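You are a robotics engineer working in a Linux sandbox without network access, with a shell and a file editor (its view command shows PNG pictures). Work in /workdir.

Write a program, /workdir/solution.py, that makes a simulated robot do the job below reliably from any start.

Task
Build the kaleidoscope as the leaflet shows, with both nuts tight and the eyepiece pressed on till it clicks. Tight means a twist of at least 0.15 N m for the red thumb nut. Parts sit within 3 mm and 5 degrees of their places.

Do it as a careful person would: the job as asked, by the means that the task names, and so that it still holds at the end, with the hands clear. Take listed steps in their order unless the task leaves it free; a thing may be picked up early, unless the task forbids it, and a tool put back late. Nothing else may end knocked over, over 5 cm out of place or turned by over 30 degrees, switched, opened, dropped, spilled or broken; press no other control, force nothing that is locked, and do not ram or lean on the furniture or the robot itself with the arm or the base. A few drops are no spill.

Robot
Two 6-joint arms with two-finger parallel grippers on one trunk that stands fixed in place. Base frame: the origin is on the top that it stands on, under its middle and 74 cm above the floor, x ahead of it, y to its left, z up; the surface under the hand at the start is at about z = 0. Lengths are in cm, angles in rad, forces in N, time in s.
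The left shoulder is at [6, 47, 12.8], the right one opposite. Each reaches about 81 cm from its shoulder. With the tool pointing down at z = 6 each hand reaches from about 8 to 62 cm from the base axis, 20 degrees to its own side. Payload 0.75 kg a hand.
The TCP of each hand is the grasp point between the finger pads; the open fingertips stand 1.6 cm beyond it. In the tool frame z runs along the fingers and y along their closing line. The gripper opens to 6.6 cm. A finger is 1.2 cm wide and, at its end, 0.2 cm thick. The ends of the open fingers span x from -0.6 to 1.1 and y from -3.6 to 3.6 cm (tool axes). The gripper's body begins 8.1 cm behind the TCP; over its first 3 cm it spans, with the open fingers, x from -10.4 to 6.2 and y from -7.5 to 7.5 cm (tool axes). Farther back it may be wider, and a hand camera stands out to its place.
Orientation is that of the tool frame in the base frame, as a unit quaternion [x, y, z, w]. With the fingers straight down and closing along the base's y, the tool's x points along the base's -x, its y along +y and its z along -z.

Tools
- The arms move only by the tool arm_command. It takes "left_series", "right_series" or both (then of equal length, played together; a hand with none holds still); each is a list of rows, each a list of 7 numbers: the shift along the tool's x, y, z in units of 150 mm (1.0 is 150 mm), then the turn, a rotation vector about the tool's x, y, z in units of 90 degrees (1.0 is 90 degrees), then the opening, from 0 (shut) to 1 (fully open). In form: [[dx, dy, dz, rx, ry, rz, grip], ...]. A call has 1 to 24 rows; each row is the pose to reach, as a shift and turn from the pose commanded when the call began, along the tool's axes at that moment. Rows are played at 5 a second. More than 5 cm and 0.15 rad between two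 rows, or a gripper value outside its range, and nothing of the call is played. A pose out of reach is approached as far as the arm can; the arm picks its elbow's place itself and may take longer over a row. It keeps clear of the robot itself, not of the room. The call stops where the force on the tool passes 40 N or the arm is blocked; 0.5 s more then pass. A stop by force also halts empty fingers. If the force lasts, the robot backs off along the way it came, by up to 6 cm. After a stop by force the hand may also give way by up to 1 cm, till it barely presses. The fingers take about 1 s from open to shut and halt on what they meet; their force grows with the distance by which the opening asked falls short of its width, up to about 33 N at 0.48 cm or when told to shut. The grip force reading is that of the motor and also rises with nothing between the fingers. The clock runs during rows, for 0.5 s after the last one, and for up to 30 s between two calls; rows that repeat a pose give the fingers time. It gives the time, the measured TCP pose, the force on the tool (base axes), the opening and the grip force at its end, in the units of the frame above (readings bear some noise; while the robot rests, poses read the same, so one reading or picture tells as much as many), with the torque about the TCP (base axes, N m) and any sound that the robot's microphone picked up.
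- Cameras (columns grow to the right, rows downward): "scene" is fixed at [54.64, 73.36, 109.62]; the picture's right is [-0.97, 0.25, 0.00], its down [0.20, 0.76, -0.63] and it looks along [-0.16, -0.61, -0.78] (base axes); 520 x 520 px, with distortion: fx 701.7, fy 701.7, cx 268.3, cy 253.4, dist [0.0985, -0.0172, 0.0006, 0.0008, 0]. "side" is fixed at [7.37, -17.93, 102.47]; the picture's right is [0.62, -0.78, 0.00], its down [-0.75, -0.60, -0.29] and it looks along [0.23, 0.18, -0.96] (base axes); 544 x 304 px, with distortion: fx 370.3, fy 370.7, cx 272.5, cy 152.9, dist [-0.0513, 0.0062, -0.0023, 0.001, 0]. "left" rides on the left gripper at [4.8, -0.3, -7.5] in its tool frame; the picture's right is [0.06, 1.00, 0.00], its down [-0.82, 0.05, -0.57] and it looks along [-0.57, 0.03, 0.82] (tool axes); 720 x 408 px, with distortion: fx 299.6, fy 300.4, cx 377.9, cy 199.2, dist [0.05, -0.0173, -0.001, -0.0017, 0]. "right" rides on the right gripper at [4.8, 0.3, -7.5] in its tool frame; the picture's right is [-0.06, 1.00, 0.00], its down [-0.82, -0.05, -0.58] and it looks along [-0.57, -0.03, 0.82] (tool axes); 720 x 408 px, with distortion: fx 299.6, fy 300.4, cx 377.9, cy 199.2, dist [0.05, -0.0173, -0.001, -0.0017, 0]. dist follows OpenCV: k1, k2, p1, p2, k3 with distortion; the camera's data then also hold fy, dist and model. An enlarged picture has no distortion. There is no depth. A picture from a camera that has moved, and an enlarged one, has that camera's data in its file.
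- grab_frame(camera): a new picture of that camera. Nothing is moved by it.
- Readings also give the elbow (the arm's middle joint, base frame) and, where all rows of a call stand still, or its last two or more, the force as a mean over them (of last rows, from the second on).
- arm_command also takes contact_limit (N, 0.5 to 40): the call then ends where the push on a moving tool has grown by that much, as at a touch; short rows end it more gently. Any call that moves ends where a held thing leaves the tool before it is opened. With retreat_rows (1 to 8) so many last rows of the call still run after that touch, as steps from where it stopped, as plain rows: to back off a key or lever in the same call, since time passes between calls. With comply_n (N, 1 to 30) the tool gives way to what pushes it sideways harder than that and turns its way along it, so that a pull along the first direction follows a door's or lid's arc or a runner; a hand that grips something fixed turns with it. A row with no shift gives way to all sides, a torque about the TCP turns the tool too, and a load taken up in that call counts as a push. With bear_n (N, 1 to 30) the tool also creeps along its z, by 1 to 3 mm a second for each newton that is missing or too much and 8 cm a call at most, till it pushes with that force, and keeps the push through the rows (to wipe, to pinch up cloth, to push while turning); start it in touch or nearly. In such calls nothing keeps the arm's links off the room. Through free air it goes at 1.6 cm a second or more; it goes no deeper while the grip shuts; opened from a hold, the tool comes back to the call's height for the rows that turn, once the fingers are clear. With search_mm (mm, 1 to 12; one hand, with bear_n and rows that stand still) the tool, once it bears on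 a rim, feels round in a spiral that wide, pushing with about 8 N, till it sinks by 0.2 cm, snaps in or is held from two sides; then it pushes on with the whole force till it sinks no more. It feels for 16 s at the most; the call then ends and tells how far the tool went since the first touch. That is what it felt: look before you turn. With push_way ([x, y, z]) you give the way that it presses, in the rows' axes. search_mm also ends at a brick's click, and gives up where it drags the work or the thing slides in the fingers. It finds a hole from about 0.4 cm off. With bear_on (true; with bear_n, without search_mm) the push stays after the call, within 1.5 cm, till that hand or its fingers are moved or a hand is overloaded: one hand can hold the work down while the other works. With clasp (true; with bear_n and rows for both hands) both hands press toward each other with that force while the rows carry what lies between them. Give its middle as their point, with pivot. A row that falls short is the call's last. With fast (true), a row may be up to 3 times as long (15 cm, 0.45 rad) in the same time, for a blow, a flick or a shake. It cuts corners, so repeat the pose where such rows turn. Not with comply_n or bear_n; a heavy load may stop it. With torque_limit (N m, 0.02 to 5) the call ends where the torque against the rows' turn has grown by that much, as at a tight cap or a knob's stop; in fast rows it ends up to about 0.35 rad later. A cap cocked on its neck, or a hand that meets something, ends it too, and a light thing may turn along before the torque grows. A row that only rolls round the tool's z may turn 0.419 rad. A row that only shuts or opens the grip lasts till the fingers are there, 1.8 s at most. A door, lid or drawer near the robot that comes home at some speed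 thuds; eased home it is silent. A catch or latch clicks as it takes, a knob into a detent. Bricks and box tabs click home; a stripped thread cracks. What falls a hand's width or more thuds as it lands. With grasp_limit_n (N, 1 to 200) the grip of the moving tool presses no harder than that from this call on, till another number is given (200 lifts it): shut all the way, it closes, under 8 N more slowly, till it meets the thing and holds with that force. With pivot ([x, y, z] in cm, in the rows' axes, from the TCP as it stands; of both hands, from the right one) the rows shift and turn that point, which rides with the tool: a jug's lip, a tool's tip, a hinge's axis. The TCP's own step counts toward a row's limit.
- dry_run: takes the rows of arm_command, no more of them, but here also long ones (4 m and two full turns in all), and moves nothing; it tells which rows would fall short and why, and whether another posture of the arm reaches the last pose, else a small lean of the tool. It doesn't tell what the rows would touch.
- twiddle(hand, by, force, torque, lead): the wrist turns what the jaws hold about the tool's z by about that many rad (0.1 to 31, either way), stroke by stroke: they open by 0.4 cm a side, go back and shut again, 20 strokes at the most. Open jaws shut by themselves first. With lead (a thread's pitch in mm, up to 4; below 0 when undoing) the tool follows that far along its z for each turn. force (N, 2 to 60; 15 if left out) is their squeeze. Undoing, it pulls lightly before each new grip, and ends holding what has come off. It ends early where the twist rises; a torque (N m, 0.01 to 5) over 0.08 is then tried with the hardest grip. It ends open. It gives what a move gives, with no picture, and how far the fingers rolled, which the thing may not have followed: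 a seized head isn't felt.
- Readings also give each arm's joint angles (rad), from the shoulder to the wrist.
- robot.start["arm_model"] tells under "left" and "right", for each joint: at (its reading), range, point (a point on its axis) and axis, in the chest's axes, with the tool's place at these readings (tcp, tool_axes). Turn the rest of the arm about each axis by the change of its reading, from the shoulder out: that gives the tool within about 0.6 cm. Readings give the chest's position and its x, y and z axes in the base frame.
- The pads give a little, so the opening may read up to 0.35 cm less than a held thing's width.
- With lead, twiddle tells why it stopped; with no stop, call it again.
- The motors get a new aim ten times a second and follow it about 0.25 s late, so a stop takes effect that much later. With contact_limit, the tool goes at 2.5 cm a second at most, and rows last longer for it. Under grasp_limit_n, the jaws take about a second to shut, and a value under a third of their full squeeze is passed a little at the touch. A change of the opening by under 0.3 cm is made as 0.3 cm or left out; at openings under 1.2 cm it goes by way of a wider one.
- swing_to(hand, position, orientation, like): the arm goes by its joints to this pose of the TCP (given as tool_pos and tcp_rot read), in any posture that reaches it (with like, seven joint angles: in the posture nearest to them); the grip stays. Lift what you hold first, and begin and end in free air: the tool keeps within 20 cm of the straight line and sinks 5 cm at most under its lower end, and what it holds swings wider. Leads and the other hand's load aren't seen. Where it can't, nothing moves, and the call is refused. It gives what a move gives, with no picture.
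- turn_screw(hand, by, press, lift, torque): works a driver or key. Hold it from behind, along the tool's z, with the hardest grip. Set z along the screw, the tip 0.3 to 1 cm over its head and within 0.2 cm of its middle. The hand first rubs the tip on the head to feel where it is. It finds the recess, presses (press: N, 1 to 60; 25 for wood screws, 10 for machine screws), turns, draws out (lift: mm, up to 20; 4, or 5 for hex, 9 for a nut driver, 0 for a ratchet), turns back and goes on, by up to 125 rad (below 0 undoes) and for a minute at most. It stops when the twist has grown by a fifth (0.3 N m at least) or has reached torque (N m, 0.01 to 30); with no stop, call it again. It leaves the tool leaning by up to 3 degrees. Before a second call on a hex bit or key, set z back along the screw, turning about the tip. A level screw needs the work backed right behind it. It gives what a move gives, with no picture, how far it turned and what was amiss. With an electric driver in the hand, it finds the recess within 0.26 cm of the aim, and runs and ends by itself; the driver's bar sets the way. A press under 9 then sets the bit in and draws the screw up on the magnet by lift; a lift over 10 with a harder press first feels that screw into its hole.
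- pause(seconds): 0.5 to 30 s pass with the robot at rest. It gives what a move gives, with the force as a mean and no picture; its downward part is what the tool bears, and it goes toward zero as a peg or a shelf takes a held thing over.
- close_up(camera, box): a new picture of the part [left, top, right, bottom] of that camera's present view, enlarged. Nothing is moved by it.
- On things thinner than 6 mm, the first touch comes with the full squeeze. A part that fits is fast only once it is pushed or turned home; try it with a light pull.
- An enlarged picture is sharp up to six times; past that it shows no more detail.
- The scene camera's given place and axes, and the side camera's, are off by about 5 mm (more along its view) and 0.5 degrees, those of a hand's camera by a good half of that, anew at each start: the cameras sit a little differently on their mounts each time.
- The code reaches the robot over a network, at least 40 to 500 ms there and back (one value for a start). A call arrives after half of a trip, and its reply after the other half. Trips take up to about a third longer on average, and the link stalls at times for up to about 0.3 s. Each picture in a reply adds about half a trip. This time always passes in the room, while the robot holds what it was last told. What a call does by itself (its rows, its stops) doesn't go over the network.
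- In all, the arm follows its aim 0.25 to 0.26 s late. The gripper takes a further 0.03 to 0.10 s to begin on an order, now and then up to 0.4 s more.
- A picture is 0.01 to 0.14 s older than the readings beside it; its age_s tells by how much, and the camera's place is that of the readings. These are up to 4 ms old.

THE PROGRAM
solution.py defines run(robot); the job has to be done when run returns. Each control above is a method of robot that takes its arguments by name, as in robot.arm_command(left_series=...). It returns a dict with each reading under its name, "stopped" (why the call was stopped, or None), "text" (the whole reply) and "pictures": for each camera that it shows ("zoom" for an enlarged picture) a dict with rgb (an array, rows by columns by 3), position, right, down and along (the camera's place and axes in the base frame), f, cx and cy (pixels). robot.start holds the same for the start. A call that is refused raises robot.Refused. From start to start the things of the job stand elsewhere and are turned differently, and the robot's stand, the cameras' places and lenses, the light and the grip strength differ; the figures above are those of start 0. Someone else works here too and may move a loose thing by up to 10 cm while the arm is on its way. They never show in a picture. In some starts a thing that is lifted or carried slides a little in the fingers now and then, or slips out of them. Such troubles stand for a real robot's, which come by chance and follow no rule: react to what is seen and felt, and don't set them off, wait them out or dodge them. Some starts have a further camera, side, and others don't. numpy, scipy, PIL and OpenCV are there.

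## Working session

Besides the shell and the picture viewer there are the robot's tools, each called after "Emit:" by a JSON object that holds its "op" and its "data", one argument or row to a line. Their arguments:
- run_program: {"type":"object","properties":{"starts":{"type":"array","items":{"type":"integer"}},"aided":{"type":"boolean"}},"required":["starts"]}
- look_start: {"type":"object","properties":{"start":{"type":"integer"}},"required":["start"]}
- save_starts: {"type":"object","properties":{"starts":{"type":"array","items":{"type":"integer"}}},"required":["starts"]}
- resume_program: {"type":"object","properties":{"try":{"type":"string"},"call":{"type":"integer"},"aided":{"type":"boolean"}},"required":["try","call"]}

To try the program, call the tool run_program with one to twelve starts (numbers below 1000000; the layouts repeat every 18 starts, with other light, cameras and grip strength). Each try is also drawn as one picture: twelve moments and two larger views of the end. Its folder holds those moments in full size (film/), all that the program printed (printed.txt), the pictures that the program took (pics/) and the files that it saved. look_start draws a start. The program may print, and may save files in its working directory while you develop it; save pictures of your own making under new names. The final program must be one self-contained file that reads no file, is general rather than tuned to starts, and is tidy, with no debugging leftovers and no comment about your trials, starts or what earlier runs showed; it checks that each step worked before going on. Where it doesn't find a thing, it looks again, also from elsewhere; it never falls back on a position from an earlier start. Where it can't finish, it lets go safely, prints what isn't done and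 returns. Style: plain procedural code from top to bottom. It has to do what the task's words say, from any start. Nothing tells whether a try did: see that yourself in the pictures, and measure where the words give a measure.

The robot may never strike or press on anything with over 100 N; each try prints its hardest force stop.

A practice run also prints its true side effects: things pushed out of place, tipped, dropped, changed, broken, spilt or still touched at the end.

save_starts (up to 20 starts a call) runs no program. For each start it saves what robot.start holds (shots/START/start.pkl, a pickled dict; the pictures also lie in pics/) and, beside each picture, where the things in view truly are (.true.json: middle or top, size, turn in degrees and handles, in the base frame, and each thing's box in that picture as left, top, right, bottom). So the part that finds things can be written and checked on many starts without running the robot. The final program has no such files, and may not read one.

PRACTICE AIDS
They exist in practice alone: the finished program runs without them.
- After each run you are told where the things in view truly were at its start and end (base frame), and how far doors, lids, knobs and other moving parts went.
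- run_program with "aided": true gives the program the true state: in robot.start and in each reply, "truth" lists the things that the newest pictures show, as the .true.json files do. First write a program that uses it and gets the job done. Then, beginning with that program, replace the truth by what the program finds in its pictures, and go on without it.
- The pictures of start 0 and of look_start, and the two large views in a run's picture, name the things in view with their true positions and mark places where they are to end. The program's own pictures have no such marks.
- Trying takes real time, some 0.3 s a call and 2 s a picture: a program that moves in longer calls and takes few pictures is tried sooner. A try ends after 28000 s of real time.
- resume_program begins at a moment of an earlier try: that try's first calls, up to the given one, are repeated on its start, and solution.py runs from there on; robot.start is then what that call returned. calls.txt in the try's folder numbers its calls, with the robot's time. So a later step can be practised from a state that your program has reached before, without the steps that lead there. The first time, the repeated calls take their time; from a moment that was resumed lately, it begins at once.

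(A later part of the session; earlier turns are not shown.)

Emit:
{"op": "run_program", "data": {
  "starts": [1008,1009,1010,1011,1012,1013,1014,1015,1016]
}}

```text
start 1008: the program ran to its end; ended at 1339 s after 658 calls; force stops 0; side effects: none; picture: runs/042_start1008/film.png
truly, at the start (base frame, cm): kaleidoscope foot middle [34.0, -7.2, 6.8], turned -75.0 degrees; round mirror middle [27.9, 18.6, 2.0], turned 133.0 degrees; black spacer middle [29.2, 28.2, 0.9], turned -79.0 degrees; blue glass wheel middle [38.7, 16.0, 2.0], turned -91.0 degrees; orange glass wheel middle [22.5, -27.9, 2.0], turned -57.0 degrees; wooden arm middle [46.9, -16.1, 1.7], turned -91.0 degrees; brass tube middle [53.7, -29.3, 6.4], turned -91.0 degrees; mirror prism middle [47.6, 4.9, 6.9], turned -91.0 degrees; red thumb nut middle [21.6, 26.3, 1.2], turned 90.0 degrees; red thumb nut middle [41.0, -21.6, 1.9], turned -37.0 degrees; black eyepiece middle [47.9, 15.4, 2.2], turned 178.0 degrees; kaleidoscope board middle [47.5, -3.1, 1.6], turned -91.0 degrees; kaleidoscope leaflet middle [62.2, -3.2, 14.3], turned -91.0 degrees; blue glass block middle [35.8, 37.7, 1.1], turned -100.0 degrees; blue glass block middle [27.5, 37.8, 1.1], turned 75.0 degrees; white glass block middle [44.8, 38.3, 1.1], turned -105.0 degrees
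truly, at the end (base frame, cm): kaleidoscope foot middle [33.3, -7.9, 6.8], turned -72.0 degrees; round mirror middle [33.3, -8.1, 3.9], turned -74.0 degrees; black spacer middle [32.0, -4.2, 4.5], turned 134.0 degrees; blue glass wheel middle [32.0, -4.2, 6.4], turned -102.0 degrees; orange glass wheel middle [32.0, -4.1, 8.4], turned -39.0 degrees; wooden arm middle [34.3, -10.9, 10.9], turned -72.0 degrees; brass tube middle [33.3, -8.1, 13.8], turned -42.0 degrees; mirror prism middle [33.3, -8.1, 14.6], turned -69.0 degrees; red thumb nut middle [35.4, -14.4, 12.5], turned 174.0 degrees; red thumb nut middle [32.0, -4.1, 10.4], turned -25.0 degrees; black eyepiece middle [33.3, -8.1, 20.4], turned 93.0 degrees; blue glass block middle [27.5, 37.8, 1.1], turned 75.0 degrees; blue glass block middle [35.8, 37.7, 1.1], turned -100.0 degrees; white glass block middle [44.8, 38.3, 1.1], turned -105.0 degrees; green glass block middle [27.2, 49.3, 1.1], turned -15.0 degrees; blue glass block middle [35.6, 48.5, 1.1], turned -30.0 degrees
The kaleidoscope is built.

start 1009: the program ran to its end; ended at 1273 s after 699 calls; force stops 0; side effects: none; picture: runs/042_start1009/film.png
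truly, at the start (base frame, cm): kaleidoscope foot middle [36.0, -4.0, 6.8], turned -90.0 degrees; round mirror middle [21.7, -5.4, 1.7], turned -34.0 degrees; black spacer middle [29.2, 23.1, 1.9], turned -153.0 degrees; blue glass wheel middle [38.5, 15.0, 2.0], turned -90.0 degrees; orange glass wheel middle [30.0, -23.0, 2.0], turned -90.0 degrees; wooden arm middle [34.5, -32.9, 1.7], turned 4.0 degrees; brass tube middle [47.2, -24.0, 6.4], turned 94.0 degrees; mirror prism middle [47.5, 4.0, 6.9], turned -90.0 degrees; red thumb nut middle [20.3, -12.9, 1.2], turned -88.0 degrees; red thumb nut middle [21.4, 16.7, 1.2], turned 104.0 degrees; black eyepiece middle [48.2, 15.7, 2.2], turned 165.0 degrees; kaleidoscope board middle [47.5, -4.0, 1.6], turned -90.0 degrees; kaleidoscope leaflet middle [62.2, -4.0, 14.3], turned -90.0 degrees; blue glass block middle [27.5, 32.8, 1.1], turned 75.0 degrees; blue glass block middle [35.8, 32.7, 1.1], turned -100.0 degrees; white glass block middle [44.8, 33.3, 1.1], turned -105.0 degrees
truly, at the end (base frame, cm): kaleidoscope foot middle [34.6, -3.6, 6.8], turned -91.0 degrees; round mirror middle [34.6, -3.7, 3.9], turned -124.0 degrees; blue glass wheel middle [34.7, 0.4, 6.4], turned 29.0 degrees; orange glass wheel middle [34.7, 0.4, 8.4], turned 59.0 degrees; wooden arm middle [34.6, -6.8, 10.9], turned -91.0 degrees; brass tube middle [34.7, -3.8, 13.8], turned 131.0 degrees; mirror prism middle [34.7, -3.8, 14.6], turned -75.0 degrees; red thumb nut middle [34.7, 0.4, 10.4], turned 135.0 degrees; red thumb nut middle [34.5, -10.4, 12.5], turned -36.0 degrees; black eyepiece middle [34.7, -3.8, 20.4], turned 76.0 degrees; blue glass block middle [27.5, 32.8, 1.1], turned 75.0 degrees; blue glass block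 middle [35.8, 32.7, 1.1], turned -100.0 degrees; white glass block middle [44.8, 33.3, 1.1], turned -105.0 degrees; green glass block middle [27.2, 44.3, 1.1], turned -15.0 degrees; blue glass block middle [35.6, 43.5, 1.1], turned -30.0 degrees; blue glass block middle [44.0, 43.2, 1.1], turned -80.0 degrees
The kaleidoscope is built.

start 1010: the program ran to its end; ended at 1267 s after 691 calls; force stops 0; side effects: none; picture: runs/042_start1010/film.png
truly, at the start (base frame, cm): kaleidoscope foot middle [35.8, -3.7, 6.8], turned -91.0 degrees; round mirror middle [21.3, 14.3, 1.5], turned -12.0 degrees; black spacer middle [29.7, 16.2, 1.9], turned 111.0 degrees; blue glass wheel middle [42.2, 14.6, 2.0], turned -164.0 degrees; orange glass wheel middle [26.2, -30.3, 2.0], turned -104.0 degrees; wooden arm middle [46.6, -16.9, 1.7], turned -91.0 degrees; brass tube middle [37.6, -24.8, 6.4], turned 108.0 degrees; mirror prism middle [47.4, 4.1, 6.9], turned -91.0 degrees; red thumb nut middle [29.1, 10.2, 1.9], turned -127.0 degrees; red thumb nut middle [19.8, 9.0, 1.2], turned 88.0 degrees; black eyepiece middle [23.0, 22.8, 2.2], turned 98.0 degrees; blue glass block middle [35.8, 32.7, 1.1], turned -100.0 degrees; blue glass block middle [27.5, 32.8, 1.1], turned 75.0 degrees; kaleidoscope board middle [47.3, -3.9, 1.6], turned -91.0 degrees; white glass block middle [44.8, 33.3, 1.1], turned -105.0 degrees; kaleidoscope leaflet middle [62.0, -4.1, 14.3], turned -91.0 degrees
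truly, at the end (base frame, cm): kaleidoscope foot middle [35.4, -3.9, 6.8], turned -92.0 degrees; round mirror middle [35.4, -4.2, 3.9], turned 88.0 degrees; black spacer middle [35.6, 0.1, 4.5], turned 2.0 degrees; blue glass wheel middle [35.6, 0.1, 6.4], turned -61.0 degrees; orange glass wheel middle [35.6, 0.0, 8.4], turned 163.0 degrees; wooden arm middle [35.2, -7.2, 10.9], turned -92.0 degrees; brass tube middle [35.3, -4.2, 13.8], turned 135.0 degrees; mirror prism middle [35.3, -4.1, 14.6], turned -166.0 degrees; red thumb nut middle [35.6, 0.1, 10.4], turned -145.0 degrees; red thumb nut middle [35.1, -10.7, 12.5], turned 5.0 degrees; black eyepiece middle [35.3, -4.2, 20.4], turned -55.0 degrees; blue glass block middle [27.5, 32.8, 1.1], turned 75.0 degrees; blue glass block middle [35.8, 32.7, 1.1], turned -100.0 degrees; white glass block middle [44.8, 33.3, 1.1], turned -105.0 degrees; green glass block middle [27.2, 44.3, 1.1], turned -15.0 degrees; blue glass block middle [35.6, 43.5, 1.1], turned -30.0 degrees
The kaleidoscope is built.

start 1011: the program ran to its end; ended at 1471 s after 748 calls; force stops 0; side effects: none; picture: runs/042_start1011/film.png
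truly, at the start (base frame, cm): kaleidoscope foot middle [36.0, -9.6, 6.8], turned -90.0 degrees; round mirror middle [23.7, 19.4, 2.0], turned -46.0 degrees; black spacer middle [25.2, 13.8, 1.9], turned -113.0 degrees; blue glass wheel middle [38.6, 9.3, 2.0], turned -90.0 degrees; orange glass wheel middle [29.9, -28.6, 2.0], turned -90.0 degrees; wooden arm middle [47.1, -18.3, 1.7], turned 92.0 degrees; brass tube middle [36.2, -39.4, 6.4], turned 27.0 degrees; mirror prism middle [47.5, -1.7, 6.9], turned -90.0 degrees; red thumb nut middle [27.1, 8.0, 1.9], turned -136.0 degrees; red thumb nut middle [44.5, -34.2, 1.9], turned -148.0 degrees; black eyepiece middle [31.7, 19.1, 2.2], turned 170.0 degrees; kaleidoscope board middle [47.5, -9.7, 1.6], turned -90.0 degrees; blue glass block middle [35.8, 27.7, 1.1], turned -100.0 degrees; kaleidoscope leaflet middle [62.2, -9.8, 14.3], turned -90.0 degrees; blue glass block middle [27.5, 27.8, 1.1], turned 75.0 degrees; white glass block middle [44.8, 28.3, 1.1], turned -105.0 degrees
truly, at the end (base frame, cm): kaleidoscope foot middle [35.1, -9.7, 6.8], turned -88.0 degrees; round mirror middle [35.1, -10.0, 3.9], turned 104.0 degrees; blue glass wheel middle [35.0, -5.8, 6.4], turned 137.0 degrees; orange glass wheel middle [35.0, -5.7, 8.4], turned -72.0 degrees; wooden arm middle [35.2, -12.9, 10.9], turned -89.0 degrees; brass tube middle [35.1, -9.9, 13.8], turned 57.0 degrees; mirror prism middle [35.2, -9.9, 14.6], turned -91.0 degrees; red thumb nut middle [35.0, -5.7, 10.4], turned -169.0 degrees; red thumb nut middle [35.3, -16.5, 12.5], turned -110.0 degrees; black eyepiece middle [35.1, -9.9, 20.4], turned 66.0 degrees; blue glass block middle [27.5, 27.8, 1.1], turned 75.0 degrees; blue glass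 block middle [35.8, 27.7, 1.1], turned -100.0 degrees; white glass block middle [44.8, 28.3, 1.1], turned -105.0 degrees; green glass block middle [27.2, 39.3, 1.1], turned -15.0 degrees; blue glass block middle [35.6, 38.5, 1.1], turned -30.0 degrees; blue glass block middle [44.0, 38.2, 1.1], turned -80.0 degrees
The kaleidoscope is built.

start 1012: the program ran to its end; ended at 1185 s after 645 calls; force stops 0; side effects: none; picture: runs/042_start1012/film.png
truly, at the start (base frame, cm): kaleidoscope foot middle [36.0, 1.0, 6.8], turned -90.0 degrees; round mirror middle [27.5, 16.0, 2.0], turned -90.0 degrees; black spacer middle [24.8, 28.7, 1.9], turned 85.0 degrees; blue glass wheel middle [38.5, 20.0, 2.0], turned -90.0 degrees; orange glass wheel middle [29.8, -25.7, 2.0], turned 147.0 degrees; wooden arm middle [47.0, -12.0, 1.7], turned -90.0 degrees; brass tube middle [46.9, -2.4, 6.4], turned 84.0 degrees; mirror prism middle [47.5, 9.0, 6.9], turned -90.0 degrees; red thumb nut middle [20.4, -0.8, 1.2], turned -67.0 degrees; red thumb nut middle [21.0, 15.9, 1.2], turned 75.0 degrees; black eyepiece middle [56.4, 29.8, 2.2], turned 80.0 degrees; kaleidoscope board middle [47.5, 1.0, 1.6], turned -90.0 degrees; blue glass block middle [27.5, 37.8, 1.1], turned 75.0 degrees; blue glass block middle [35.8, 37.7, 1.1], turned -100.0 degrees; kaleidoscope leaflet middle [62.2, 1.0, 14.3], turned -90.0 degrees; white glass block middle [44.8, 38.3, 1.1], turned -105.0 degrees
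truly, at the end (base frame, cm): kaleidoscope foot middle [35.2, 1.9, 6.8], turned -87.0 degrees; round mirror middle [35.3, 1.7, 3.9], turned -119.0 degrees; black spacer middle [35.1, 5.9, 4.5], turned 75.0 degrees; blue glass wheel middle [35.1, 5.9, 6.4], turned -103.0 degrees; orange glass wheel middle [35.1, 5.9, 8.4], turned -45.0 degrees; wooden arm middle [35.4, -1.2, 10.9], turned -88.0 degrees; brass tube middle [35.3, 1.7, 13.8], turned 78.0 degrees; mirror prism middle [35.3, 1.7, 14.6], turned -101.0 degrees; red thumb nut middle [35.0, 5.9, 10.4], turned 92.0 degrees; red thumb nut middle [35.5, -4.9, 12.5], turned -52.0 degrees; black eyepiece middle [35.3, 1.7, 20.4], turned 38.0 degrees; blue glass block middle [27.5, 37.8, 1.1], turned 75.0 degrees; blue glass block middle [35.8, 37.7, 1.1], turned -100.0 degrees; white glass block middle [44.8, 38.3, 1.1], turned -105.0 degrees; green glass block middle [27.2, 49.3, 1.1], turned -15.0 degrees; blue glass block middle [35.6, 48.5, 1.1], turned -30.0 degrees
The kaleidoscope is built.

start 1013: the program ran to its end; ended at 1080 s after 633 calls; force stops 0; side effects: none; picture: runs/042_start1013/film.png
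truly, at the start (base frame, cm): kaleidoscope foot middle [31.0, 1.0, 6.8], turned -90.0 degrees; round mirror middle [27.8, 29.4, 2.0], turned 91.0 degrees; black spacer middle [16.4, 11.9, 0.9], turned 131.0 degrees; blue glass wheel middle [39.1, 25.3, 2.0], turned 176.0 degrees; orange glass wheel middle [18.4, -20.3, 2.0], turned -153.0 degrees; wooden arm middle [42.0, -12.0, 1.7], turned -90.0 degrees; brass tube middle [32.2, -41.0, 2.0], turned 167.0 degrees; mirror prism middle [42.5, 9.0, 6.9], turned -90.0 degrees; red thumb nut middle [40.9, 1.4, 1.9], turned -166.0 degrees; red thumb nut middle [17.8, 4.2, 1.9], turned 168.0 degrees; black eyepiece middle [21.9, 22.3, 2.2], turned 168.0 degrees; kaleidoscope board middle [42.5, 1.0, 1.6], turned -90.0 degrees; kaleidoscope leaflet middle [57.2, 1.0, 14.3], turned -90.0 degrees; blue glass block middle [30.8, 37.7, 1.1], turned -100.0 degrees; white glass block middle [39.8, 38.3, 1.1], turned -105.0 degrees; blue glass block middle [22.5, 37.8, 1.1], turned 75.0 degrees
truly, at the end (base frame, cm): kaleidoscope foot middle [30.5, 0.5, 6.8], turned -90.0 degrees; round mirror middle [30.5, 0.3, 3.9], turned 45.0 degrees; black spacer middle [30.5, 4.5, 4.5], turned 70.0 degrees; blue glass wheel middle [30.5, 4.5, 6.4], turned 144.0 degrees; orange glass wheel middle [30.5, 4.5, 8.4], turned 12.0 degrees; wooden arm middle [30.5, -2.7, 10.9], turned -91.0 degrees; brass tube middle [30.5, 0.3, 13.8], turned -16.0 degrees; mirror prism middle [30.5, 0.3, 14.6], turned -108.0 degrees; red thumb nut middle [30.5, 4.5, 10.4], turned 147.0 degrees; red thumb nut middle [30.4, -6.3, 12.5], turned 146.0 degrees; black eyepiece middle [30.5, 0.3, 20.4], turned 166.0 degrees; blue glass block middle [22.5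, 37.8, 1.1], turned 75.0 degrees; blue glass block middle [30.8, 37.7, 1.1], turned -100.0 degrees; white glass block middle [39.8, 38.3, 1.1], turned -105.0 degrees; green glass block middle [22.2, 49.3, 1.1], turned -15.0 degrees; blue glass block middle [30.6, 48.5, 1.1], turned -30.0 degrees
The kaleidoscope is built.

start 1014: the program ran to its end; ended at 1247 s after 727 calls; force stops 0; side effects: none; picture: runs/042_start1014/film.png
truly, at the start (base frame, cm): kaleidoscope foot middle [29.7, -4.0, 6.8], turned -90.0 degrees; round mirror middle [35.6, 24.7, 2.0], turned -42.0 degrees; black spacer middle [18.4, 16.4, 1.9], turned 170.0 degrees; blue glass wheel middle [32.2, 15.0, 2.0], turned -90.0 degrees; orange glass wheel middle [21.1, -25.9, 2.0], turned 162.0 degrees; wooden arm middle [40.7, -17.0, 1.7], turned -90.0 degrees; brass tube middle [45.7, -33.5, 6.4], turned 77.0 degrees; mirror prism middle [41.2, 4.0, 6.9], turned -90.0 degrees; red thumb nut middle [32.3, -29.0, 1.9], turned 2.0 degrees; red thumb nut middle [32.7, -17.3, 1.9], turned -54.0 degrees; black eyepiece middle [47.2, 22.6, 2.2], turned -145.0 degrees; kaleidoscope board middle [41.2, -4.0, 1.6], turned -90.0 degrees; kaleidoscope leaflet middle [55.9, -4.0, 14.3], turned -90.0 degrees; blue glass block middle [30.8, 32.7, 1.1], turned -100.0 degrees; blue glass block middle [22.5, 32.8, 1.1], turned 75.0 degrees; white glass block middle [39.8, 33.3, 1.1], turned -105.0 degrees
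truly, at the end (base frame, cm): kaleidoscope foot middle [29.2, -3.6, 6.8], turned -91.0 degrees; round mirror middle [29.2, -3.9, 3.9], turned -89.0 degrees; blue glass wheel middle [29.3, 0.3, 6.4], turned -63.0 degrees; orange glass wheel middle [29.3, 0.4, 8.4], turned 161.0 degrees; wooden arm middle [29.1, -6.8, 10.9], turned -92.0 degrees; brass tube middle [29.3, -3.9, 13.8], turned 121.0 degrees; mirror prism middle [29.3, -3.9, 14.6], turned -84.0 degrees; red thumb nut middle [29.3, 0.4, 10.4], turned 21.0 degrees; red thumb nut middle [29.0, -10.4, 12.5], turned -96.0 degrees; black eyepiece middle [29.3, -3.9, 20.4], turned -175.0 degrees; blue glass block middle [22.5, 32.8, 1.1], turned 75.0 degrees; blue glass block middle [30.8, 32.7, 1.1], turned -100.0 degrees; white glass block middle [39.8, 33.3, 1.1], turned -105.0 degrees; green glass block middle [22.2, 44.3, 1.1], turned -15.0 degrees; blue glass block middle [30.6, 43.5, 1.1], turned -30.0 degrees; kaleidoscope board middle [41.2, -4.0, 1.6], turned -90.0 degrees
The kaleidoscope is built.

start 1015: the program ran to its end; ended at 1240 s after 724 calls; force stops 0; side effects: none; picture: runs/042_start1015/film.png
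truly, at the start (base frame, cm): kaleidoscope foot middle [29.9, -5.6, 6.8], turned 116.0 degrees; round mirror middle [48.8, 8.8, 2.0], turned 86.0 degrees; black spacer middle [46.8, 20.7, 1.9], turned -2.0 degrees; blue glass wheel middle [36.9, 13.4, 2.0], turned -5.0 degrees; orange glass wheel middle [31.4, -30.4, 2.0], turned 4.0 degrees; wooden arm middle [46.7, -17.0, 1.7], turned -90.0 degrees; brass tube middle [50.5, -46.3, 2.0], turned 1.0 degrees; mirror prism middle [47.3, 4.0, 6.9], turned -90.0 degrees; red thumb nut middle [37.3, 24.1, 1.9], turned -86.0 degrees; red thumb nut middle [25.3, 10.7, 1.9], turned 116.0 degrees; black eyepiece middle [27.2, 24.9, 2.2], turned 92.0 degrees; blue glass block middle [35.8, 32.7, 1.1], turned -100.0 degrees; kaleidoscope board middle [47.2, -4.0, 1.6], turned -90.0 degrees; blue glass block middle [27.5, 32.8, 1.1], turned 75.0 degrees; white glass block middle [44.8, 33.3, 1.1], turned -105.0 degrees; kaleidoscope leaflet middle [61.9, -4.1, 14.3], turned -90.0 degrees
truly, at the end (base frame, cm): kaleidoscope foot middle [29.8, -5.4, 6.8], turned 115.0 degrees; round mirror middle [29.7, -5.1, 3.9], turned -54.0 degrees; black spacer middle [31.5, -9.0, 4.5], turned -171.0 degrees; blue glass wheel middle [31.5, -9.0, 6.4], turned 66.0 degrees; orange glass wheel middle [31.5, -9.0, 8.4], turned 28.0 degrees; wooden arm middle [28.4, -2.4, 10.9], turned 115.0 degrees; brass tube middle [29.7, -5.2, 13.8], turned 174.0 degrees; mirror prism middle [29.7, -5.2, 14.6], turned -80.0 degrees; red thumb nut middle [27.0, 0.8, 12.5], turned -149.0 degrees; red thumb nut middle [31.5, -9.0, 10.4], turned 93.0 degrees; black eyepiece middle [29.7, -5.2, 20.4], turned -139.0 degrees; blue glass block middle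 [27.5, 32.8, 1.1], turned 75.0 degrees; blue glass block middle [35.8, 32.7, 1.1], turned -100.0 degrees; green glass block middle [27.2, 44.3, 1.1], turned -15.0 degrees; white glass block middle [44.8, 33.3, 1.1], turned -105.0 degrees; blue glass block middle [35.6, 43.5, 1.1], turned -30.0 degrees
The kaleidoscope is built.

start 1016: the program ran to its end; ended at 1157 s after 688 calls; force stops 0; side effects: none; picture: runs/042_start1016/film.png
truly, at the start (base frame, cm): kaleidoscope foot middle [36.0, -9.0, 6.8], turned -90.0 degrees; round mirror middle [27.5, -23.3, 2.0], turned 71.0 degrees; black spacer middle [30.2, 21.9, 0.9], turned -85.0 degrees; blue glass wheel middle [38.5, 10.0, 2.0], turned -90.0 degrees; orange glass wheel middle [30.5, -38.7, 2.0], turned 12.0 degrees; wooden arm middle [47.0, -22.0, 1.7], turned -90.0 degrees; brass tube middle [44.5, -51.1, 2.0], turned -165.0 degrees; mirror prism middle [47.5, -1.0, 6.9], turned -90.0 degrees; red thumb nut middle [40.4, 20.8, 1.9], turned 23.0 degrees; red thumb nut middle [38.6, -25.5, 1.9], turned 8.0 degrees; black eyepiece middle [48.0, 16.5, 2.2], turned -90.0 degrees; kaleidoscope board middle [47.5, -9.0, 1.6], turned -90.0 degrees; kaleidoscope leaflet middle [62.2, -9.0, 14.3], turned -90.0 degrees; blue glass block middle [27.5, 27.8, 1.1], turned 75.0 degrees; blue glass block middle [35.8, 27.7, 1.1], turned -100.0 degrees; white glass block middle [44.8, 28.3, 1.1], turned -105.0 degrees
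truly, at the end (base frame, cm): kaleidoscope foot middle [35.5, -9.3, 6.8], turned -89.0 degrees; round mirror middle [35.5, -9.5, 3.9], turned -97.0 degrees; blue glass wheel middle [35.4, -5.3, 6.4], turned -103.0 degrees; orange glass wheel middle [35.5, -5.3, 8.4], turned 59.0 degrees; wooden arm middle [35.6, -12.5, 10.9], turned -88.0 degrees; brass tube middle [35.6, -9.6, 13.8], turned -176.0 degrees; mirror prism middle [35.6, -9.6, 14.6], turned -90.0 degrees; red thumb nut middle [35.4, -5.3, 10.4], turned -41.0 degrees; red thumb nut middle [35.7, -16.1, 12.5], turned 56.0 degrees; black eyepiece middle [35.6, -9.6, 20.4], turned -127.0 degrees; blue glass block middle [27.5, 27.8, 1.1], turned 75.0 degrees; blue glass block middle [35.8, 27.7, 1.1], turned -100.0 degrees; white glass block middle [44.8, 28.3, 1.1], turned -105.0 degrees; green glass block middle [27.2, 39.3, 1.1], turned -15.0 degrees; blue glass block middle [35.6, 38.5, 1.1], turned -30.0 degrees; blue glass block middle [44.0, 38.2, 1.1], turned -80.0 degrees
The kaleidoscope is built.
```

```bash
cd /workdir; md5sum solution.py
```

```text
05e1305c3081227f9221f39cc5b386c6  solution.py
```

Emit:
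{"op": "run_program", "data": {
  "starts": [1017,1018,1019,1020,1021,1022,1023,1024,1025]
}}

```text
start 1017: the program ran to its end; ended at 1635 s after 748 calls; force stops 0; side effects: none; picture: runs/043_start1017/film.png
truly, at the start (base frame, cm): kaleidoscope foot middle [31.0, 1.0, 6.8], turned -90.0 degrees; round mirror middle [19.0, 11.7, 2.0], turned -163.0 degrees; black spacer middle [15.3, 27.9, 0.9], turned 90.0 degrees; blue glass wheel middle [34.5, 19.5, 2.0], turned -172.0 degrees; orange glass wheel middle [23.4, -26.9, 2.0], turned -77.0 degrees; wooden arm middle [42.0, -12.0, 1.7], turned -90.0 degrees; brass tube middle [35.0, -21.3, 6.4], turned -59.0 degrees; mirror prism middle [42.5, 9.0, 6.9], turned -90.0 degrees; red thumb nut middle [16.0, 1.7, 1.2], turned 91.0 degrees; red thumb nut middle [16.3, -3.3, 1.2], turned -112.0 degrees; black eyepiece middle [41.1, 30.1, 2.2], turned -147.0 degrees; kaleidoscope board middle [42.5, 1.0, 1.6], turned -90.0 degrees; kaleidoscope leaflet middle [57.2, 1.0, 14.3], turned -90.0 degrees; blue glass block middle [30.8, 37.7, 1.1], turned -100.0 degrees; white glass block middle [39.8, 38.3, 1.1], turned -105.0 degrees; blue glass block middle [22.5, 37.8, 1.1], turned 75.0 degrees
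truly, at the end (base frame, cm): kaleidoscope foot middle [30.7, 1.0, 6.8], turned -94.0 degrees; round mirror middle [30.7, 0.8, 3.9], turned 179.0 degrees; black spacer middle [31.0, 5.0, 4.5], turned -108.0 degrees; blue glass wheel middle [31.0, 5.0, 6.4], turned 168.0 degrees; orange glass wheel middle [31.0, 5.0, 8.4], turned -66.0 degrees; wooden arm middle [30.5, -2.2, 10.9], turned -94.0 degrees; brass tube middle [30.7, 0.8, 13.8], turned -49.0 degrees; mirror prism middle [30.7, 0.8, 14.6], turned -93.0 degrees; red thumb nut middle [30.3, -5.8, 12.5], turned 74.0 degrees; red thumb nut middle [31.0, 5.0, 10.4], turned 68.0 degrees; black eyepiece middle [30.7, 0.8, 20.4], turned 179.0 degrees; blue glass block middle [22.5, 37.8, 1.1], turned 75.0 degrees; blue glass block middle [30.8, 37.7, 1.1], turned -100.0 degrees; white glass block middle [39.8, 38.3, 1.1], turned -105.0 degrees; green glass block middle [22.2, 49.3, 1.1], turned -15.0 degrees; blue glass block middle [30.6, 48.5, 1.1], turned -30.0 degrees
The kaleidoscope is built.

start 1018: the program ran to its end; ended at 1190 s after 682 calls; force stops 0; side effects: none; picture: runs/043_start1018/film.png
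truly, at the start (base frame, cm): kaleidoscope foot middle [28.0, -1.0, 6.8], turned -87.0 degrees; round mirror middle [37.9, 2.3, 2.0], turned 84.0 degrees; black spacer middle [39.8, 12.6, 1.9], turned -150.0 degrees; blue glass wheel middle [29.5, 18.1, 2.0], turned -87.0 degrees; orange glass wheel middle [17.2, -26.3, 2.0], turned -157.0 degrees; wooden arm middle [39.7, -13.4, 1.7], turned -87.0 degrees; brass tube middle [44.3, -26.1, 6.4], turned -54.0 degrees; mirror prism middle [39.1, 7.6, 6.9], turned -87.0 degrees; red thumb nut middle [40.6, 18.3, 1.9], turned 94.0 degrees; red thumb nut middle [31.7, -28.3, 1.9], turned -153.0 degrees; black eyepiece middle [43.4, 27.9, 2.2], turned -156.0 degrees; kaleidoscope board middle [39.5, -0.4, 1.6], turned -87.0 degrees; kaleidoscope leaflet middle [54.2, 0.4, 14.3], turned -87.0 degrees; blue glass block middle [30.8, 37.7, 1.1], turned -100.0 degrees; white glass block middle [39.8, 38.3, 1.1], turned -105.0 degrees; blue glass block middle [22.5, 37.8, 1.1], turned 75.0 degrees
truly, at the end (base frame, cm): kaleidoscope foot middle [27.3, -1.3, 6.8], turned -90.0 degrees; round mirror middle [27.3, -1.5, 3.9], turned 130.0 degrees; black spacer middle [27.3, 2.8, 4.5], turned 150.0 degrees; blue glass wheel middle [27.4, 2.7, 6.4], turned -103.0 degrees; orange glass wheel middle [27.3, 2.7, 8.4], turned -162.0 degrees; wooden arm middle [27.3, -4.4, 10.9], turned -90.0 degrees; brass tube middle [27.3, -1.5, 13.8], turned -23.0 degrees; mirror prism middle [27.3, -1.5, 14.6], turned -90.0 degrees; red thumb nut middle [27.3, 2.7, 10.4], turned 153.0 degrees; red thumb nut middle [27.3, -8.1, 12.5], turned -130.0 degrees; black eyepiece middle [27.3, -1.5, 20.4], turned 169.0 degrees; blue glass block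 middle [22.5, 37.8, 1.1], turned 75.0 degrees; blue glass block middle [30.8, 37.7, 1.1], turned -100.0 degrees; white glass block middle [39.8, 38.3, 1.1], turned -105.0 degrees; green glass block middle [22.2, 49.3, 1.1], turned -15.0 degrees; blue glass block middle [30.6, 48.5, 1.1], turned -30.0 degrees
The kaleidoscope is built.

start 1019: the program ran to its end; ended at 1161 s after 675 calls; force stops 0; side effects: none; picture: runs/043_start1019/film.png
truly, at the start (base frame, cm): kaleidoscope foot middle [29.9, 0.5, 6.8], turned -89.0 degrees; round mirror middle [17.1, 11.9, 2.0], turned 17.0 degrees; black spacer middle [27.9, 29.1, 1.9], turned 65.0 degrees; blue glass wheel middle [29.2, 18.0, 2.0], turned 85.0 degrees; orange glass wheel middle [21.2, -25.2, 2.0], turned -61.0 degrees; wooden arm middle [41.3, -12.3, 1.7], turned -89.0 degrees; brass tube middle [45.8, -28.7, 6.4], turned -15.0 degrees; mirror prism middle [41.2, 8.8, 6.9], turned -89.0 degrees; red thumb nut middle [17.2, 1.3, 1.9], turned -165.0 degrees; red thumb nut middle [16.8, 17.5, 1.9], turned 168.0 degrees; black eyepiece middle [43.0, 30.1, 2.2], turned -22.0 degrees; kaleidoscope board middle [41.4, 0.8, 1.6], turned -89.0 degrees; kaleidoscope leaflet middle [56.1, 1.1, 14.3], turned -89.0 degrees; blue glass block middle [30.8, 37.7, 1.1], turned -100.0 degrees; blue glass block middle [22.5, 37.8, 1.1], turned 75.0 degrees; white glass block middle [39.8, 38.3, 1.1], turned -105.0 degrees
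truly, at the end (base frame, cm): kaleidoscope foot middle [29.6, 0.6, 6.8], turned -88.0 degrees; round mirror middle [29.5, 0.4, 3.9], turned 3.0 degrees; black spacer middle [29.5, 4.6, 4.5], turned 51.0 degrees; blue glass wheel middle [29.5, 4.6, 6.4], turned 73.0 degrees; orange glass wheel middle [29.5, 4.5, 8.4], turned -59.0 degrees; wooden arm middle [29.6, -2.6, 10.9], turned -89.0 degrees; brass tube middle [29.6, 0.4, 13.8], turned 16.0 degrees; mirror prism middle [29.5, 0.4, 14.6], turned -115.0 degrees; red thumb nut middle [29.5, 4.6, 10.4], turned -177.0 degrees; red thumb nut middle [29.7, -6.2, 12.5], turned 150.0 degrees; black eyepiece middle [29.6, 0.4, 20.4], turned -50.0 degrees; blue glass block middle [22.5, 37.8, 1.1], turned 75.0 degrees; blue glass block middle [30.8, 37.7, 1.1], turned -100.0 degrees; white glass block middle [39.8, 38.3, 1.1], turned -105.0 degrees; green glass block middle [22.2, 49.3, 1.1], turned -15.0 degrees; blue glass block middle [30.6, 48.5, 1.1], turned -30.0 degrees
The kaleidoscope is built.

start 1020: the program ran to its end; ended at 1161 s after 681 calls; force stops 0; side effects: none; picture: runs/043_start1020/film.png
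truly, at the start (base frame, cm): kaleidoscope foot middle [30.1, -1.1, 6.8], turned -89.0 degrees; round mirror middle [41.3, -1.2, 2.0], turned 93.0 degrees; black spacer middle [47.4, 29.0, 1.9], turned 43.0 degrees; blue glass wheel middle [32.3, 17.9, 2.0], turned -89.0 degrees; orange glass wheel middle [16.2, -23.6, 1.9], turned -116.0 degrees; wooden arm middle [41.3, -14.0, 1.7], turned -89.0 degrees; brass tube middle [44.4, -26.9, 6.4], turned -151.0 degrees; mirror prism middle [41.5, 7.1, 6.9], turned -89.0 degrees; red thumb nut middle [42.1, 24.7, 1.9], turned -95.0 degrees; red thumb nut middle [42.7, 14.5, 1.9], turned -33.0 degrees; black eyepiece middle [22.6, 24.8, 2.2], turned 171.0 degrees; kaleidoscope board middle [41.6, -0.9, 1.6], turned -89.0 degrees; kaleidoscope leaflet middle [56.3, -0.7, 14.3], turned -89.0 degrees; blue glass block middle [30.8, 37.7, 1.1], turned -100.0 degrees; blue glass block middle [22.5, 37.8, 1.1], turned 75.0 degrees; white glass block middle [39.8, 38.3, 1.1], turned -105.0 degrees
truly, at the end (base frame, cm): kaleidoscope foot middle [30.3, -0.6, 6.8], turned -88.0 degrees; round mirror middle [30.3, -0.8, 3.9], turned -40.0 degrees; black spacer middle [30.2, 3.4, 4.5], turned 1.0 degrees; blue glass wheel middle [30.2, 3.4, 6.4], turned -102.0 degrees; orange glass wheel middle [30.2, 3.4, 8.4], turned -144.0 degrees; wooden arm middle [30.5, -3.8, 10.9], turned -88.0 degrees; brass tube middle [30.3, -0.8, 13.8], turned -119.0 degrees; mirror prism middle [30.3, -0.8, 14.6], turned -106.0 degrees; red thumb nut middle [30.2, 3.4, 10.4], turned -140.0 degrees; red thumb nut middle [30.5, -7.4, 12.5], turned -67.0 degrees; black eyepiece middle [30.3, -0.8, 20.4], turned 22.0 degrees; blue glass block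 middle [22.5, 37.8, 1.1], turned 75.0 degrees; blue glass block middle [30.8, 37.7, 1.1], turned -100.0 degrees; white glass block middle [39.8, 38.3, 1.1], turned -105.0 degrees; green glass block middle [22.2, 49.3, 1.1], turned -15.0 degrees; blue glass block middle [30.6, 48.5, 1.1], turned -30.0 degrees
The kaleidoscope is built.

start 1021: the program ran to its end; ended at 1590 s after 732 calls; force stops 0; side effects: none; picture: runs/043_start1021/film.png
truly, at the start (base frame, cm): kaleidoscope foot middle [31.0, 1.0, 6.8], turned -90.0 degrees; round mirror middle [42.8, -0.2, 2.0], turned 73.0 degrees; black spacer middle [18.1, 14.2, 1.9], turned 45.0 degrees; blue glass wheel middle [33.5, 20.0, 2.0], turned -90.0 degrees; orange glass wheel middle [25.0, -18.0, 2.0], turned -90.0 degrees; wooden arm middle [42.0, -12.0, 1.7], turned -90.0 degrees; brass tube middle [24.4, -40.2, 2.0], turned -9.0 degrees; mirror prism middle [42.5, 9.0, 6.9], turned -90.0 degrees; red thumb nut middle [19.5, -7.3, 1.9], turned -150.0 degrees; red thumb nut middle [15.4, 8.5, 1.2], turned -89.0 degrees; black eyepiece middle [43.2, 29.5, 2.2], turned -86.0 degrees; kaleidoscope board middle [42.5, 1.0, 1.6], turned -90.0 degrees; kaleidoscope leaflet middle [57.2, 1.0, 14.3], turned -90.0 degrees; blue glass block middle [30.8, 37.7, 1.1], turned -100.0 degrees; blue glass block middle [22.5, 37.8, 1.1], turned 75.0 degrees; white glass block middle [39.8, 38.3, 1.1], turned -105.0 degrees
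truly, at the end (base frame, cm): kaleidoscope foot middle [30.5, 1.0, 6.8], turned -92.0 degrees; round mirror middle [30.5, 0.9, 3.9], turned 56.0 degrees; blue glass wheel middle [30.6, 4.9, 6.4], turned -106.0 degrees; orange glass wheel middle [30.6, 5.0, 8.4], turned -135.0 degrees; wooden arm middle [30.4, -2.2, 10.9], turned -92.0 degrees; brass tube middle [30.5, 0.8, 13.8], turned 150.0 degrees; mirror prism middle [30.5, 0.9, 14.6], turned -105.0 degrees; red thumb nut middle [30.6, 5.0, 10.4], turned -134.0 degrees; red thumb nut middle [30.3, -5.8, 12.5], turned -82.0 degrees; black eyepiece middle [30.5, 0.8, 20.4], turned -116.0 degrees; blue glass block middle [22.5, 37.8, 1.1], turned 75.0 degrees; blue glass block middle [30.8, 37.7, 1.1], turned -100.0 degrees; white glass block middle [39.8, 38.3, 1.1], turned -105.0 degrees; green glass block middle [22.2, 49.3, 1.1], turned -15.0 degrees; blue glass block middle [30.6, 48.5, 1.1], turned -30.0 degrees; blue glass block middle [39.0, 48.2, 1.1], turned -80.0 degrees
The kaleidoscope is built.

start 1022: the program ran to its end; ended at 1383 s after 682 calls; force stops 0; side effects: none; picture: runs/043_start1022/film.png
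truly, at the start (base frame, cm): kaleidoscope foot middle [35.8, -5.1, 6.8], turned -89.0 degrees; round mirror middle [23.8, 8.2, 2.0], turned -46.0 degrees; black spacer middle [27.5, 24.2, 1.9], turned 150.0 degrees; blue glass wheel middle [43.6, 12.6, 2.0], turned -177.0 degrees; orange glass wheel middle [24.2, -24.1, 2.0], turned -163.0 degrees; wooden arm middle [47.0, -17.9, 1.7], turned -89.0 degrees; brass tube middle [52.8, -32.8, 6.4], turned -2.0 degrees; mirror prism middle [47.1, 3.1, 6.9], turned -89.0 degrees; red thumb nut middle [24.7, -10.2, 1.9], turned -2.0 degrees; red thumb nut middle [39.0, -24.0, 1.9], turned -23.0 degrees; black eyepiece middle [44.3, 24.8, 2.2], turned 141.0 degrees; kaleidoscope board middle [47.3, -4.9, 1.6], turned -89.0 degrees; kaleidoscope leaflet middle [61.9, -4.6, 14.3], turned -89.0 degrees; blue glass block middle [35.8, 32.7, 1.1], turned -100.0 degrees; blue glass block middle [27.5, 32.8, 1.1], turned 75.0 degrees; white glass block middle [44.8, 33.3, 1.1], turned -105.0 degrees
truly, at the end (base frame, cm): kaleidoscope foot middle [35.3, -5.4, 6.8], turned -90.0 degrees; round mirror middle [35.3, -5.6, 3.9], turned -63.0 degrees; black spacer middle [35.4, -1.4, 4.5], turned 136.0 degrees; blue glass wheel middle [35.3, -1.4, 6.4], turned -179.0 degrees; orange glass wheel middle [35.3, -1.4, 8.4], turned -148.0 degrees; wooden arm middle [35.4, -8.5, 10.9], turned -90.0 degrees; brass tube middle [35.4, -5.5, 13.8], turned 43.0 degrees; mirror prism middle [35.3, -5.6, 14.6], turned -73.0 degrees; red thumb nut middle [35.3, -1.4, 10.4], turned -67.0 degrees; red thumb nut middle [35.4, -12.2, 12.5], turned -37.0 degrees; black eyepiece middle [35.4, -5.5, 20.4], turned -144.0 degrees; blue glass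 block middle [27.5, 32.8, 1.1], turned 75.0 degrees; blue glass block middle [35.8, 32.7, 1.1], turned -100.0 degrees; white glass block middle [44.8, 33.3, 1.1], turned -105.0 degrees; blue glass block middle [35.6, 43.5, 1.1], turned -30.0 degrees; green glass block middle [27.2, 44.3, 1.1], turned -15.0 degrees
The kaleidoscope is built.

start 1023: the program ran to its end; ended at 1252 s after 663 calls; force stops 0; side effects: none; picture: runs/043_start1023/film.png
truly, at the start (base frame, cm): kaleidoscope foot middle [30.0, 0.4, 6.8], turned -92.0 degrees; round mirror middle [41.5, -0.2, 2.0], turned -99.0 degrees; black spacer middle [18.5, 11.4, 1.9], turned 29.0 degrees; blue glass wheel middle [29.3, 19.0, 2.0], turned 91.0 degrees; orange glass wheel middle [19.5, -27.2, 2.0], turned -179.0 degrees; wooden arm middle [31.1, -16.6, 1.7], turned -98.0 degrees; brass tube middle [33.5, -40.9, 2.1], turned 3.0 degrees; mirror prism middle [41.8, 8.1, 6.9], turned -92.0 degrees; red thumb nut middle [17.4, -12.3, 1.9], turned -101.0 degrees; red thumb nut middle [42.6, -25.0, 1.9], turned 146.0 degrees; black eyepiece middle [35.0, 29.1, 2.2], turned -76.0 degrees; kaleidoscope board middle [41.5, 0.1, 1.6], turned -92.0 degrees; kaleidoscope leaflet middle [56.2, -0.4, 14.3], turned -92.0 degrees; blue glass block middle [30.8, 37.7, 1.1], turned -100.0 degrees; white glass block middle [39.8, 38.3, 1.1], turned -105.0 degrees; blue glass block middle [22.5, 37.8, 1.1], turned 75.0 degrees
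truly, at the end (base frame, cm): kaleidoscope foot middle [29.8, 0.4, 6.8], turned -97.0 degrees; round mirror middle [29.8, 0.1, 3.9], turned 130.0 degrees; blue glass wheel middle [30.3, 4.3, 6.4], turned 69.0 degrees; orange glass wheel middle [30.3, 4.3, 8.4], turned -171.0 degrees; wooden arm middle [29.4, -2.8, 10.9], turned -97.0 degrees; brass tube middle [29.7, 0.1, 13.8], turned 32.0 degrees; mirror prism middle [29.7, 0.1, 14.6], turned -118.0 degrees; red thumb nut middle [30.3, 4.3, 10.4], turned -88.0 degrees; red thumb nut middle [28.9, -6.4, 12.5], turned -153.0 degrees; black eyepiece middle [29.7, 0.1, 20.4], turned -114.0 degrees; blue glass block middle [22.5, 37.8, 1.1], turned 75.0 degrees; blue glass block middle [30.8, 37.7, 1.1], turned -100.0 degrees; white glass block middle [39.8, 38.3, 1.1], turned -105.0 degrees; green glass block middle [22.2, 49.3, 1.1], turned -15.0 degrees; blue glass block middle [30.6, 48.5, 1.1], turned -30.0 degrees; blue glass block middle [38.9, 48.2, 1.1], turned -80.0 degrees
The kaleidoscope is built.

start 1024: the program ran to its end; ended at 1143 s after 648 calls; force stops 0; side effects: none; picture: runs/043_start1024/film.png
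truly, at the start (base frame, cm): kaleidoscope foot middle [31.0, -4.0, 6.8], turned -90.0 degrees; round mirror middle [16.9, 18.1, 1.7], turned 171.0 degrees; black spacer middle [43.6, 13.6, 1.9], turned 110.0 degrees; blue glass wheel middle [33.5, 15.0, 2.0], turned -90.0 degrees; orange glass wheel middle [22.4, -28.9, 2.0], turned 88.0 degrees; wooden arm middle [42.0, -17.0, 1.7], turned -90.0 degrees; brass tube middle [42.3, -32.4, 6.4], turned -146.0 degrees; mirror prism middle [42.5, 4.0, 6.9], turned -90.0 degrees; red thumb nut middle [16.5, -14.0, 1.1], turned 15.0 degrees; red thumb nut middle [30.8, -19.4, 1.9], turned 154.0 degrees; black eyepiece middle [47.5, 23.7, 2.2], turned 156.0 degrees; kaleidoscope board middle [42.5, -4.0, 1.6], turned -90.0 degrees; kaleidoscope leaflet middle [57.2, -4.0, 14.3], turned -90.0 degrees; blue glass block middle [30.8, 32.7, 1.1], turned -100.0 degrees; white glass block middle [39.8, 33.3, 1.1], turned -105.0 degrees; blue glass block middle [22.5, 32.8, 1.1], turned 75.0 degrees
truly, at the end (base frame, cm): kaleidoscope foot middle [30.3, -5.0, 6.8], turned -89.0 degrees; round mirror middle [30.3, -5.3, 3.9], turned -97.0 degrees; black spacer middle [30.2, -1.0, 4.5], turned 111.0 degrees; blue glass wheel middle [30.2, -1.0, 6.4], turned -104.0 degrees; orange glass wheel middle [30.2, -1.0, 8.4], turned 104.0 degrees; wooden arm middle [30.3, -8.2, 10.9], turned -89.0 degrees; brass tube middle [30.3, -5.2, 13.8], turned -100.0 degrees; mirror prism middle [30.3, -5.3, 14.6], turned -87.0 degrees; red thumb nut middle [30.4, -11.8, 12.5], turned -110.0 degrees; red thumb nut middle [30.2, -1.0, 10.4], turned 168.0 degrees; black eyepiece middle [30.3, -5.2, 20.4], turned 81.0 degrees; blue glass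 block middle [22.5, 32.8, 1.1], turned 75.0 degrees; blue glass block middle [30.8, 32.7, 1.1], turned -100.0 degrees; white glass block middle [39.8, 33.3, 1.1], turned -105.0 degrees; green glass block middle [22.2, 44.3, 1.1], turned -15.0 degrees; blue glass block middle [30.6, 43.5, 1.1], turned -30.0 degrees
The kaleidoscope is built.

start 1025: the program ran to its end; ended at 1254 s after 647 calls; force stops 0; side effects: none; picture: runs/043_start1025/film.png
truly, at the start (base frame, cm): kaleidoscope foot middle [31.0, 1.0, 6.8], turned -90.0 degrees; round mirror middle [16.5, 3.4, 1.6], turned 54.0 degrees; black spacer middle [26.4, 32.0, 0.9], turned -84.0 degrees; blue glass wheel middle [33.5, 20.0, 2.0], turned -90.0 degrees; orange glass wheel middle [21.3, -17.4, 2.0], turned 110.0 degrees; wooden arm middle [42.0, -12.0, 1.7], turned -90.0 degrees; brass tube middle [33.0, -28.2, 6.4], turned 112.0 degrees; mirror prism middle [42.5, 9.0, 6.9], turned -90.0 degrees; red thumb nut middle [33.4, -17.5, 1.9], turned -91.0 degrees; red thumb nut middle [17.6, 11.4, 1.9], turned -71.0 degrees; black eyepiece middle [48.9, 30.3, 2.2], turned -72.0 degrees; kaleidoscope board middle [42.5, 1.0, 1.6], turned -90.0 degrees; kaleidoscope leaflet middle [57.2, 1.0, 14.3], turned -90.0 degrees; blue glass block middle [30.8, 37.7, 1.1], turned -100.0 degrees; white glass block middle [39.8, 38.3, 1.1], turned -105.0 degrees; blue glass block middle [22.5, 37.8, 1.1], turned 75.0 degrees
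truly, at the end (base frame, cm): kaleidoscope foot middle [31.0, 1.2, 6.8], turned -94.0 degrees; round mirror middle [31.1, 1.0, 3.9], turned 123.0 degrees; black spacer middle [31.3, 5.2, 4.5], turned -56.0 degrees; blue glass wheel middle [31.3, 5.2, 6.4], turned -108.0 degrees; orange glass wheel middle [31.3, 5.3, 8.4], turned 106.0 degrees; wooden arm middle [30.8, -2.0, 10.9], turned -93.0 degrees; brass tube middle [31.0, 1.0, 13.8], turned 139.0 degrees; mirror prism middle [31.0, 1.0, 14.6], turned -108.0 degrees; red thumb nut middle [30.6, -5.5, 12.5], turned -86.0 degrees; red thumb nut middle [31.3, 5.2, 10.4], turned -59.0 degrees; black eyepiece middle [31.0, 1.0, 20.4], turned -119.0 degrees; blue glass block middle [22.5, 37.8, 1.1], turned 75.0 degrees; blue glass block middle [30.8, 37.7, 1.1], turned -100.0 degrees; white glass block middle [39.8, 38.3, 1.1], turned -105.0 degrees; blue glass block middle [30.6, 48.5, 1.1], turned -30.0 degrees; green glass block middle [22.2, 49.3, 1.1], turned -15.0 degrees
The kaleidoscope is built.
```

```bash
cd /workdir && md5sum solution.py exp/final_v2.py.txt runs/04[23]*/solution.py | cut -c1-8 | sort | uniq -c; ls runs/043_start1017 runs/043_start1017/film; ls runs/043_start1017/pics | wc -l; ls runs/043_start1017/pics | tail -5; cut -d' ' -f4- runs/04[23]*/calls.txt | cut -c1-100 | sort | uniq -c | sort -rn | head -20; cat runs/04[23]*/printed.txt | sort | uniq -c
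```

```text
     20 05e1305c
runs/043_start1017:
calls.txt
film
film.png
pics
printed.txt
solution.py

runs/043_start1017/film:
00_0s.png
01_42s.png
02_85s.png
03_136s.png
04_225s.png
05_368s.png
06_571s.png
07_744s.png
08_923s.png
09_1079s.png
10_1330s.png
11_1635s.png
490
794_zoom.png
799_zoom.json
799_zoom.png
800_zoom.json
800_zoom.png
   8282 arm_command
   3641 close_up
    325 grab_frame
    123 swing_to
     18 The kaleidoscope is built.
```

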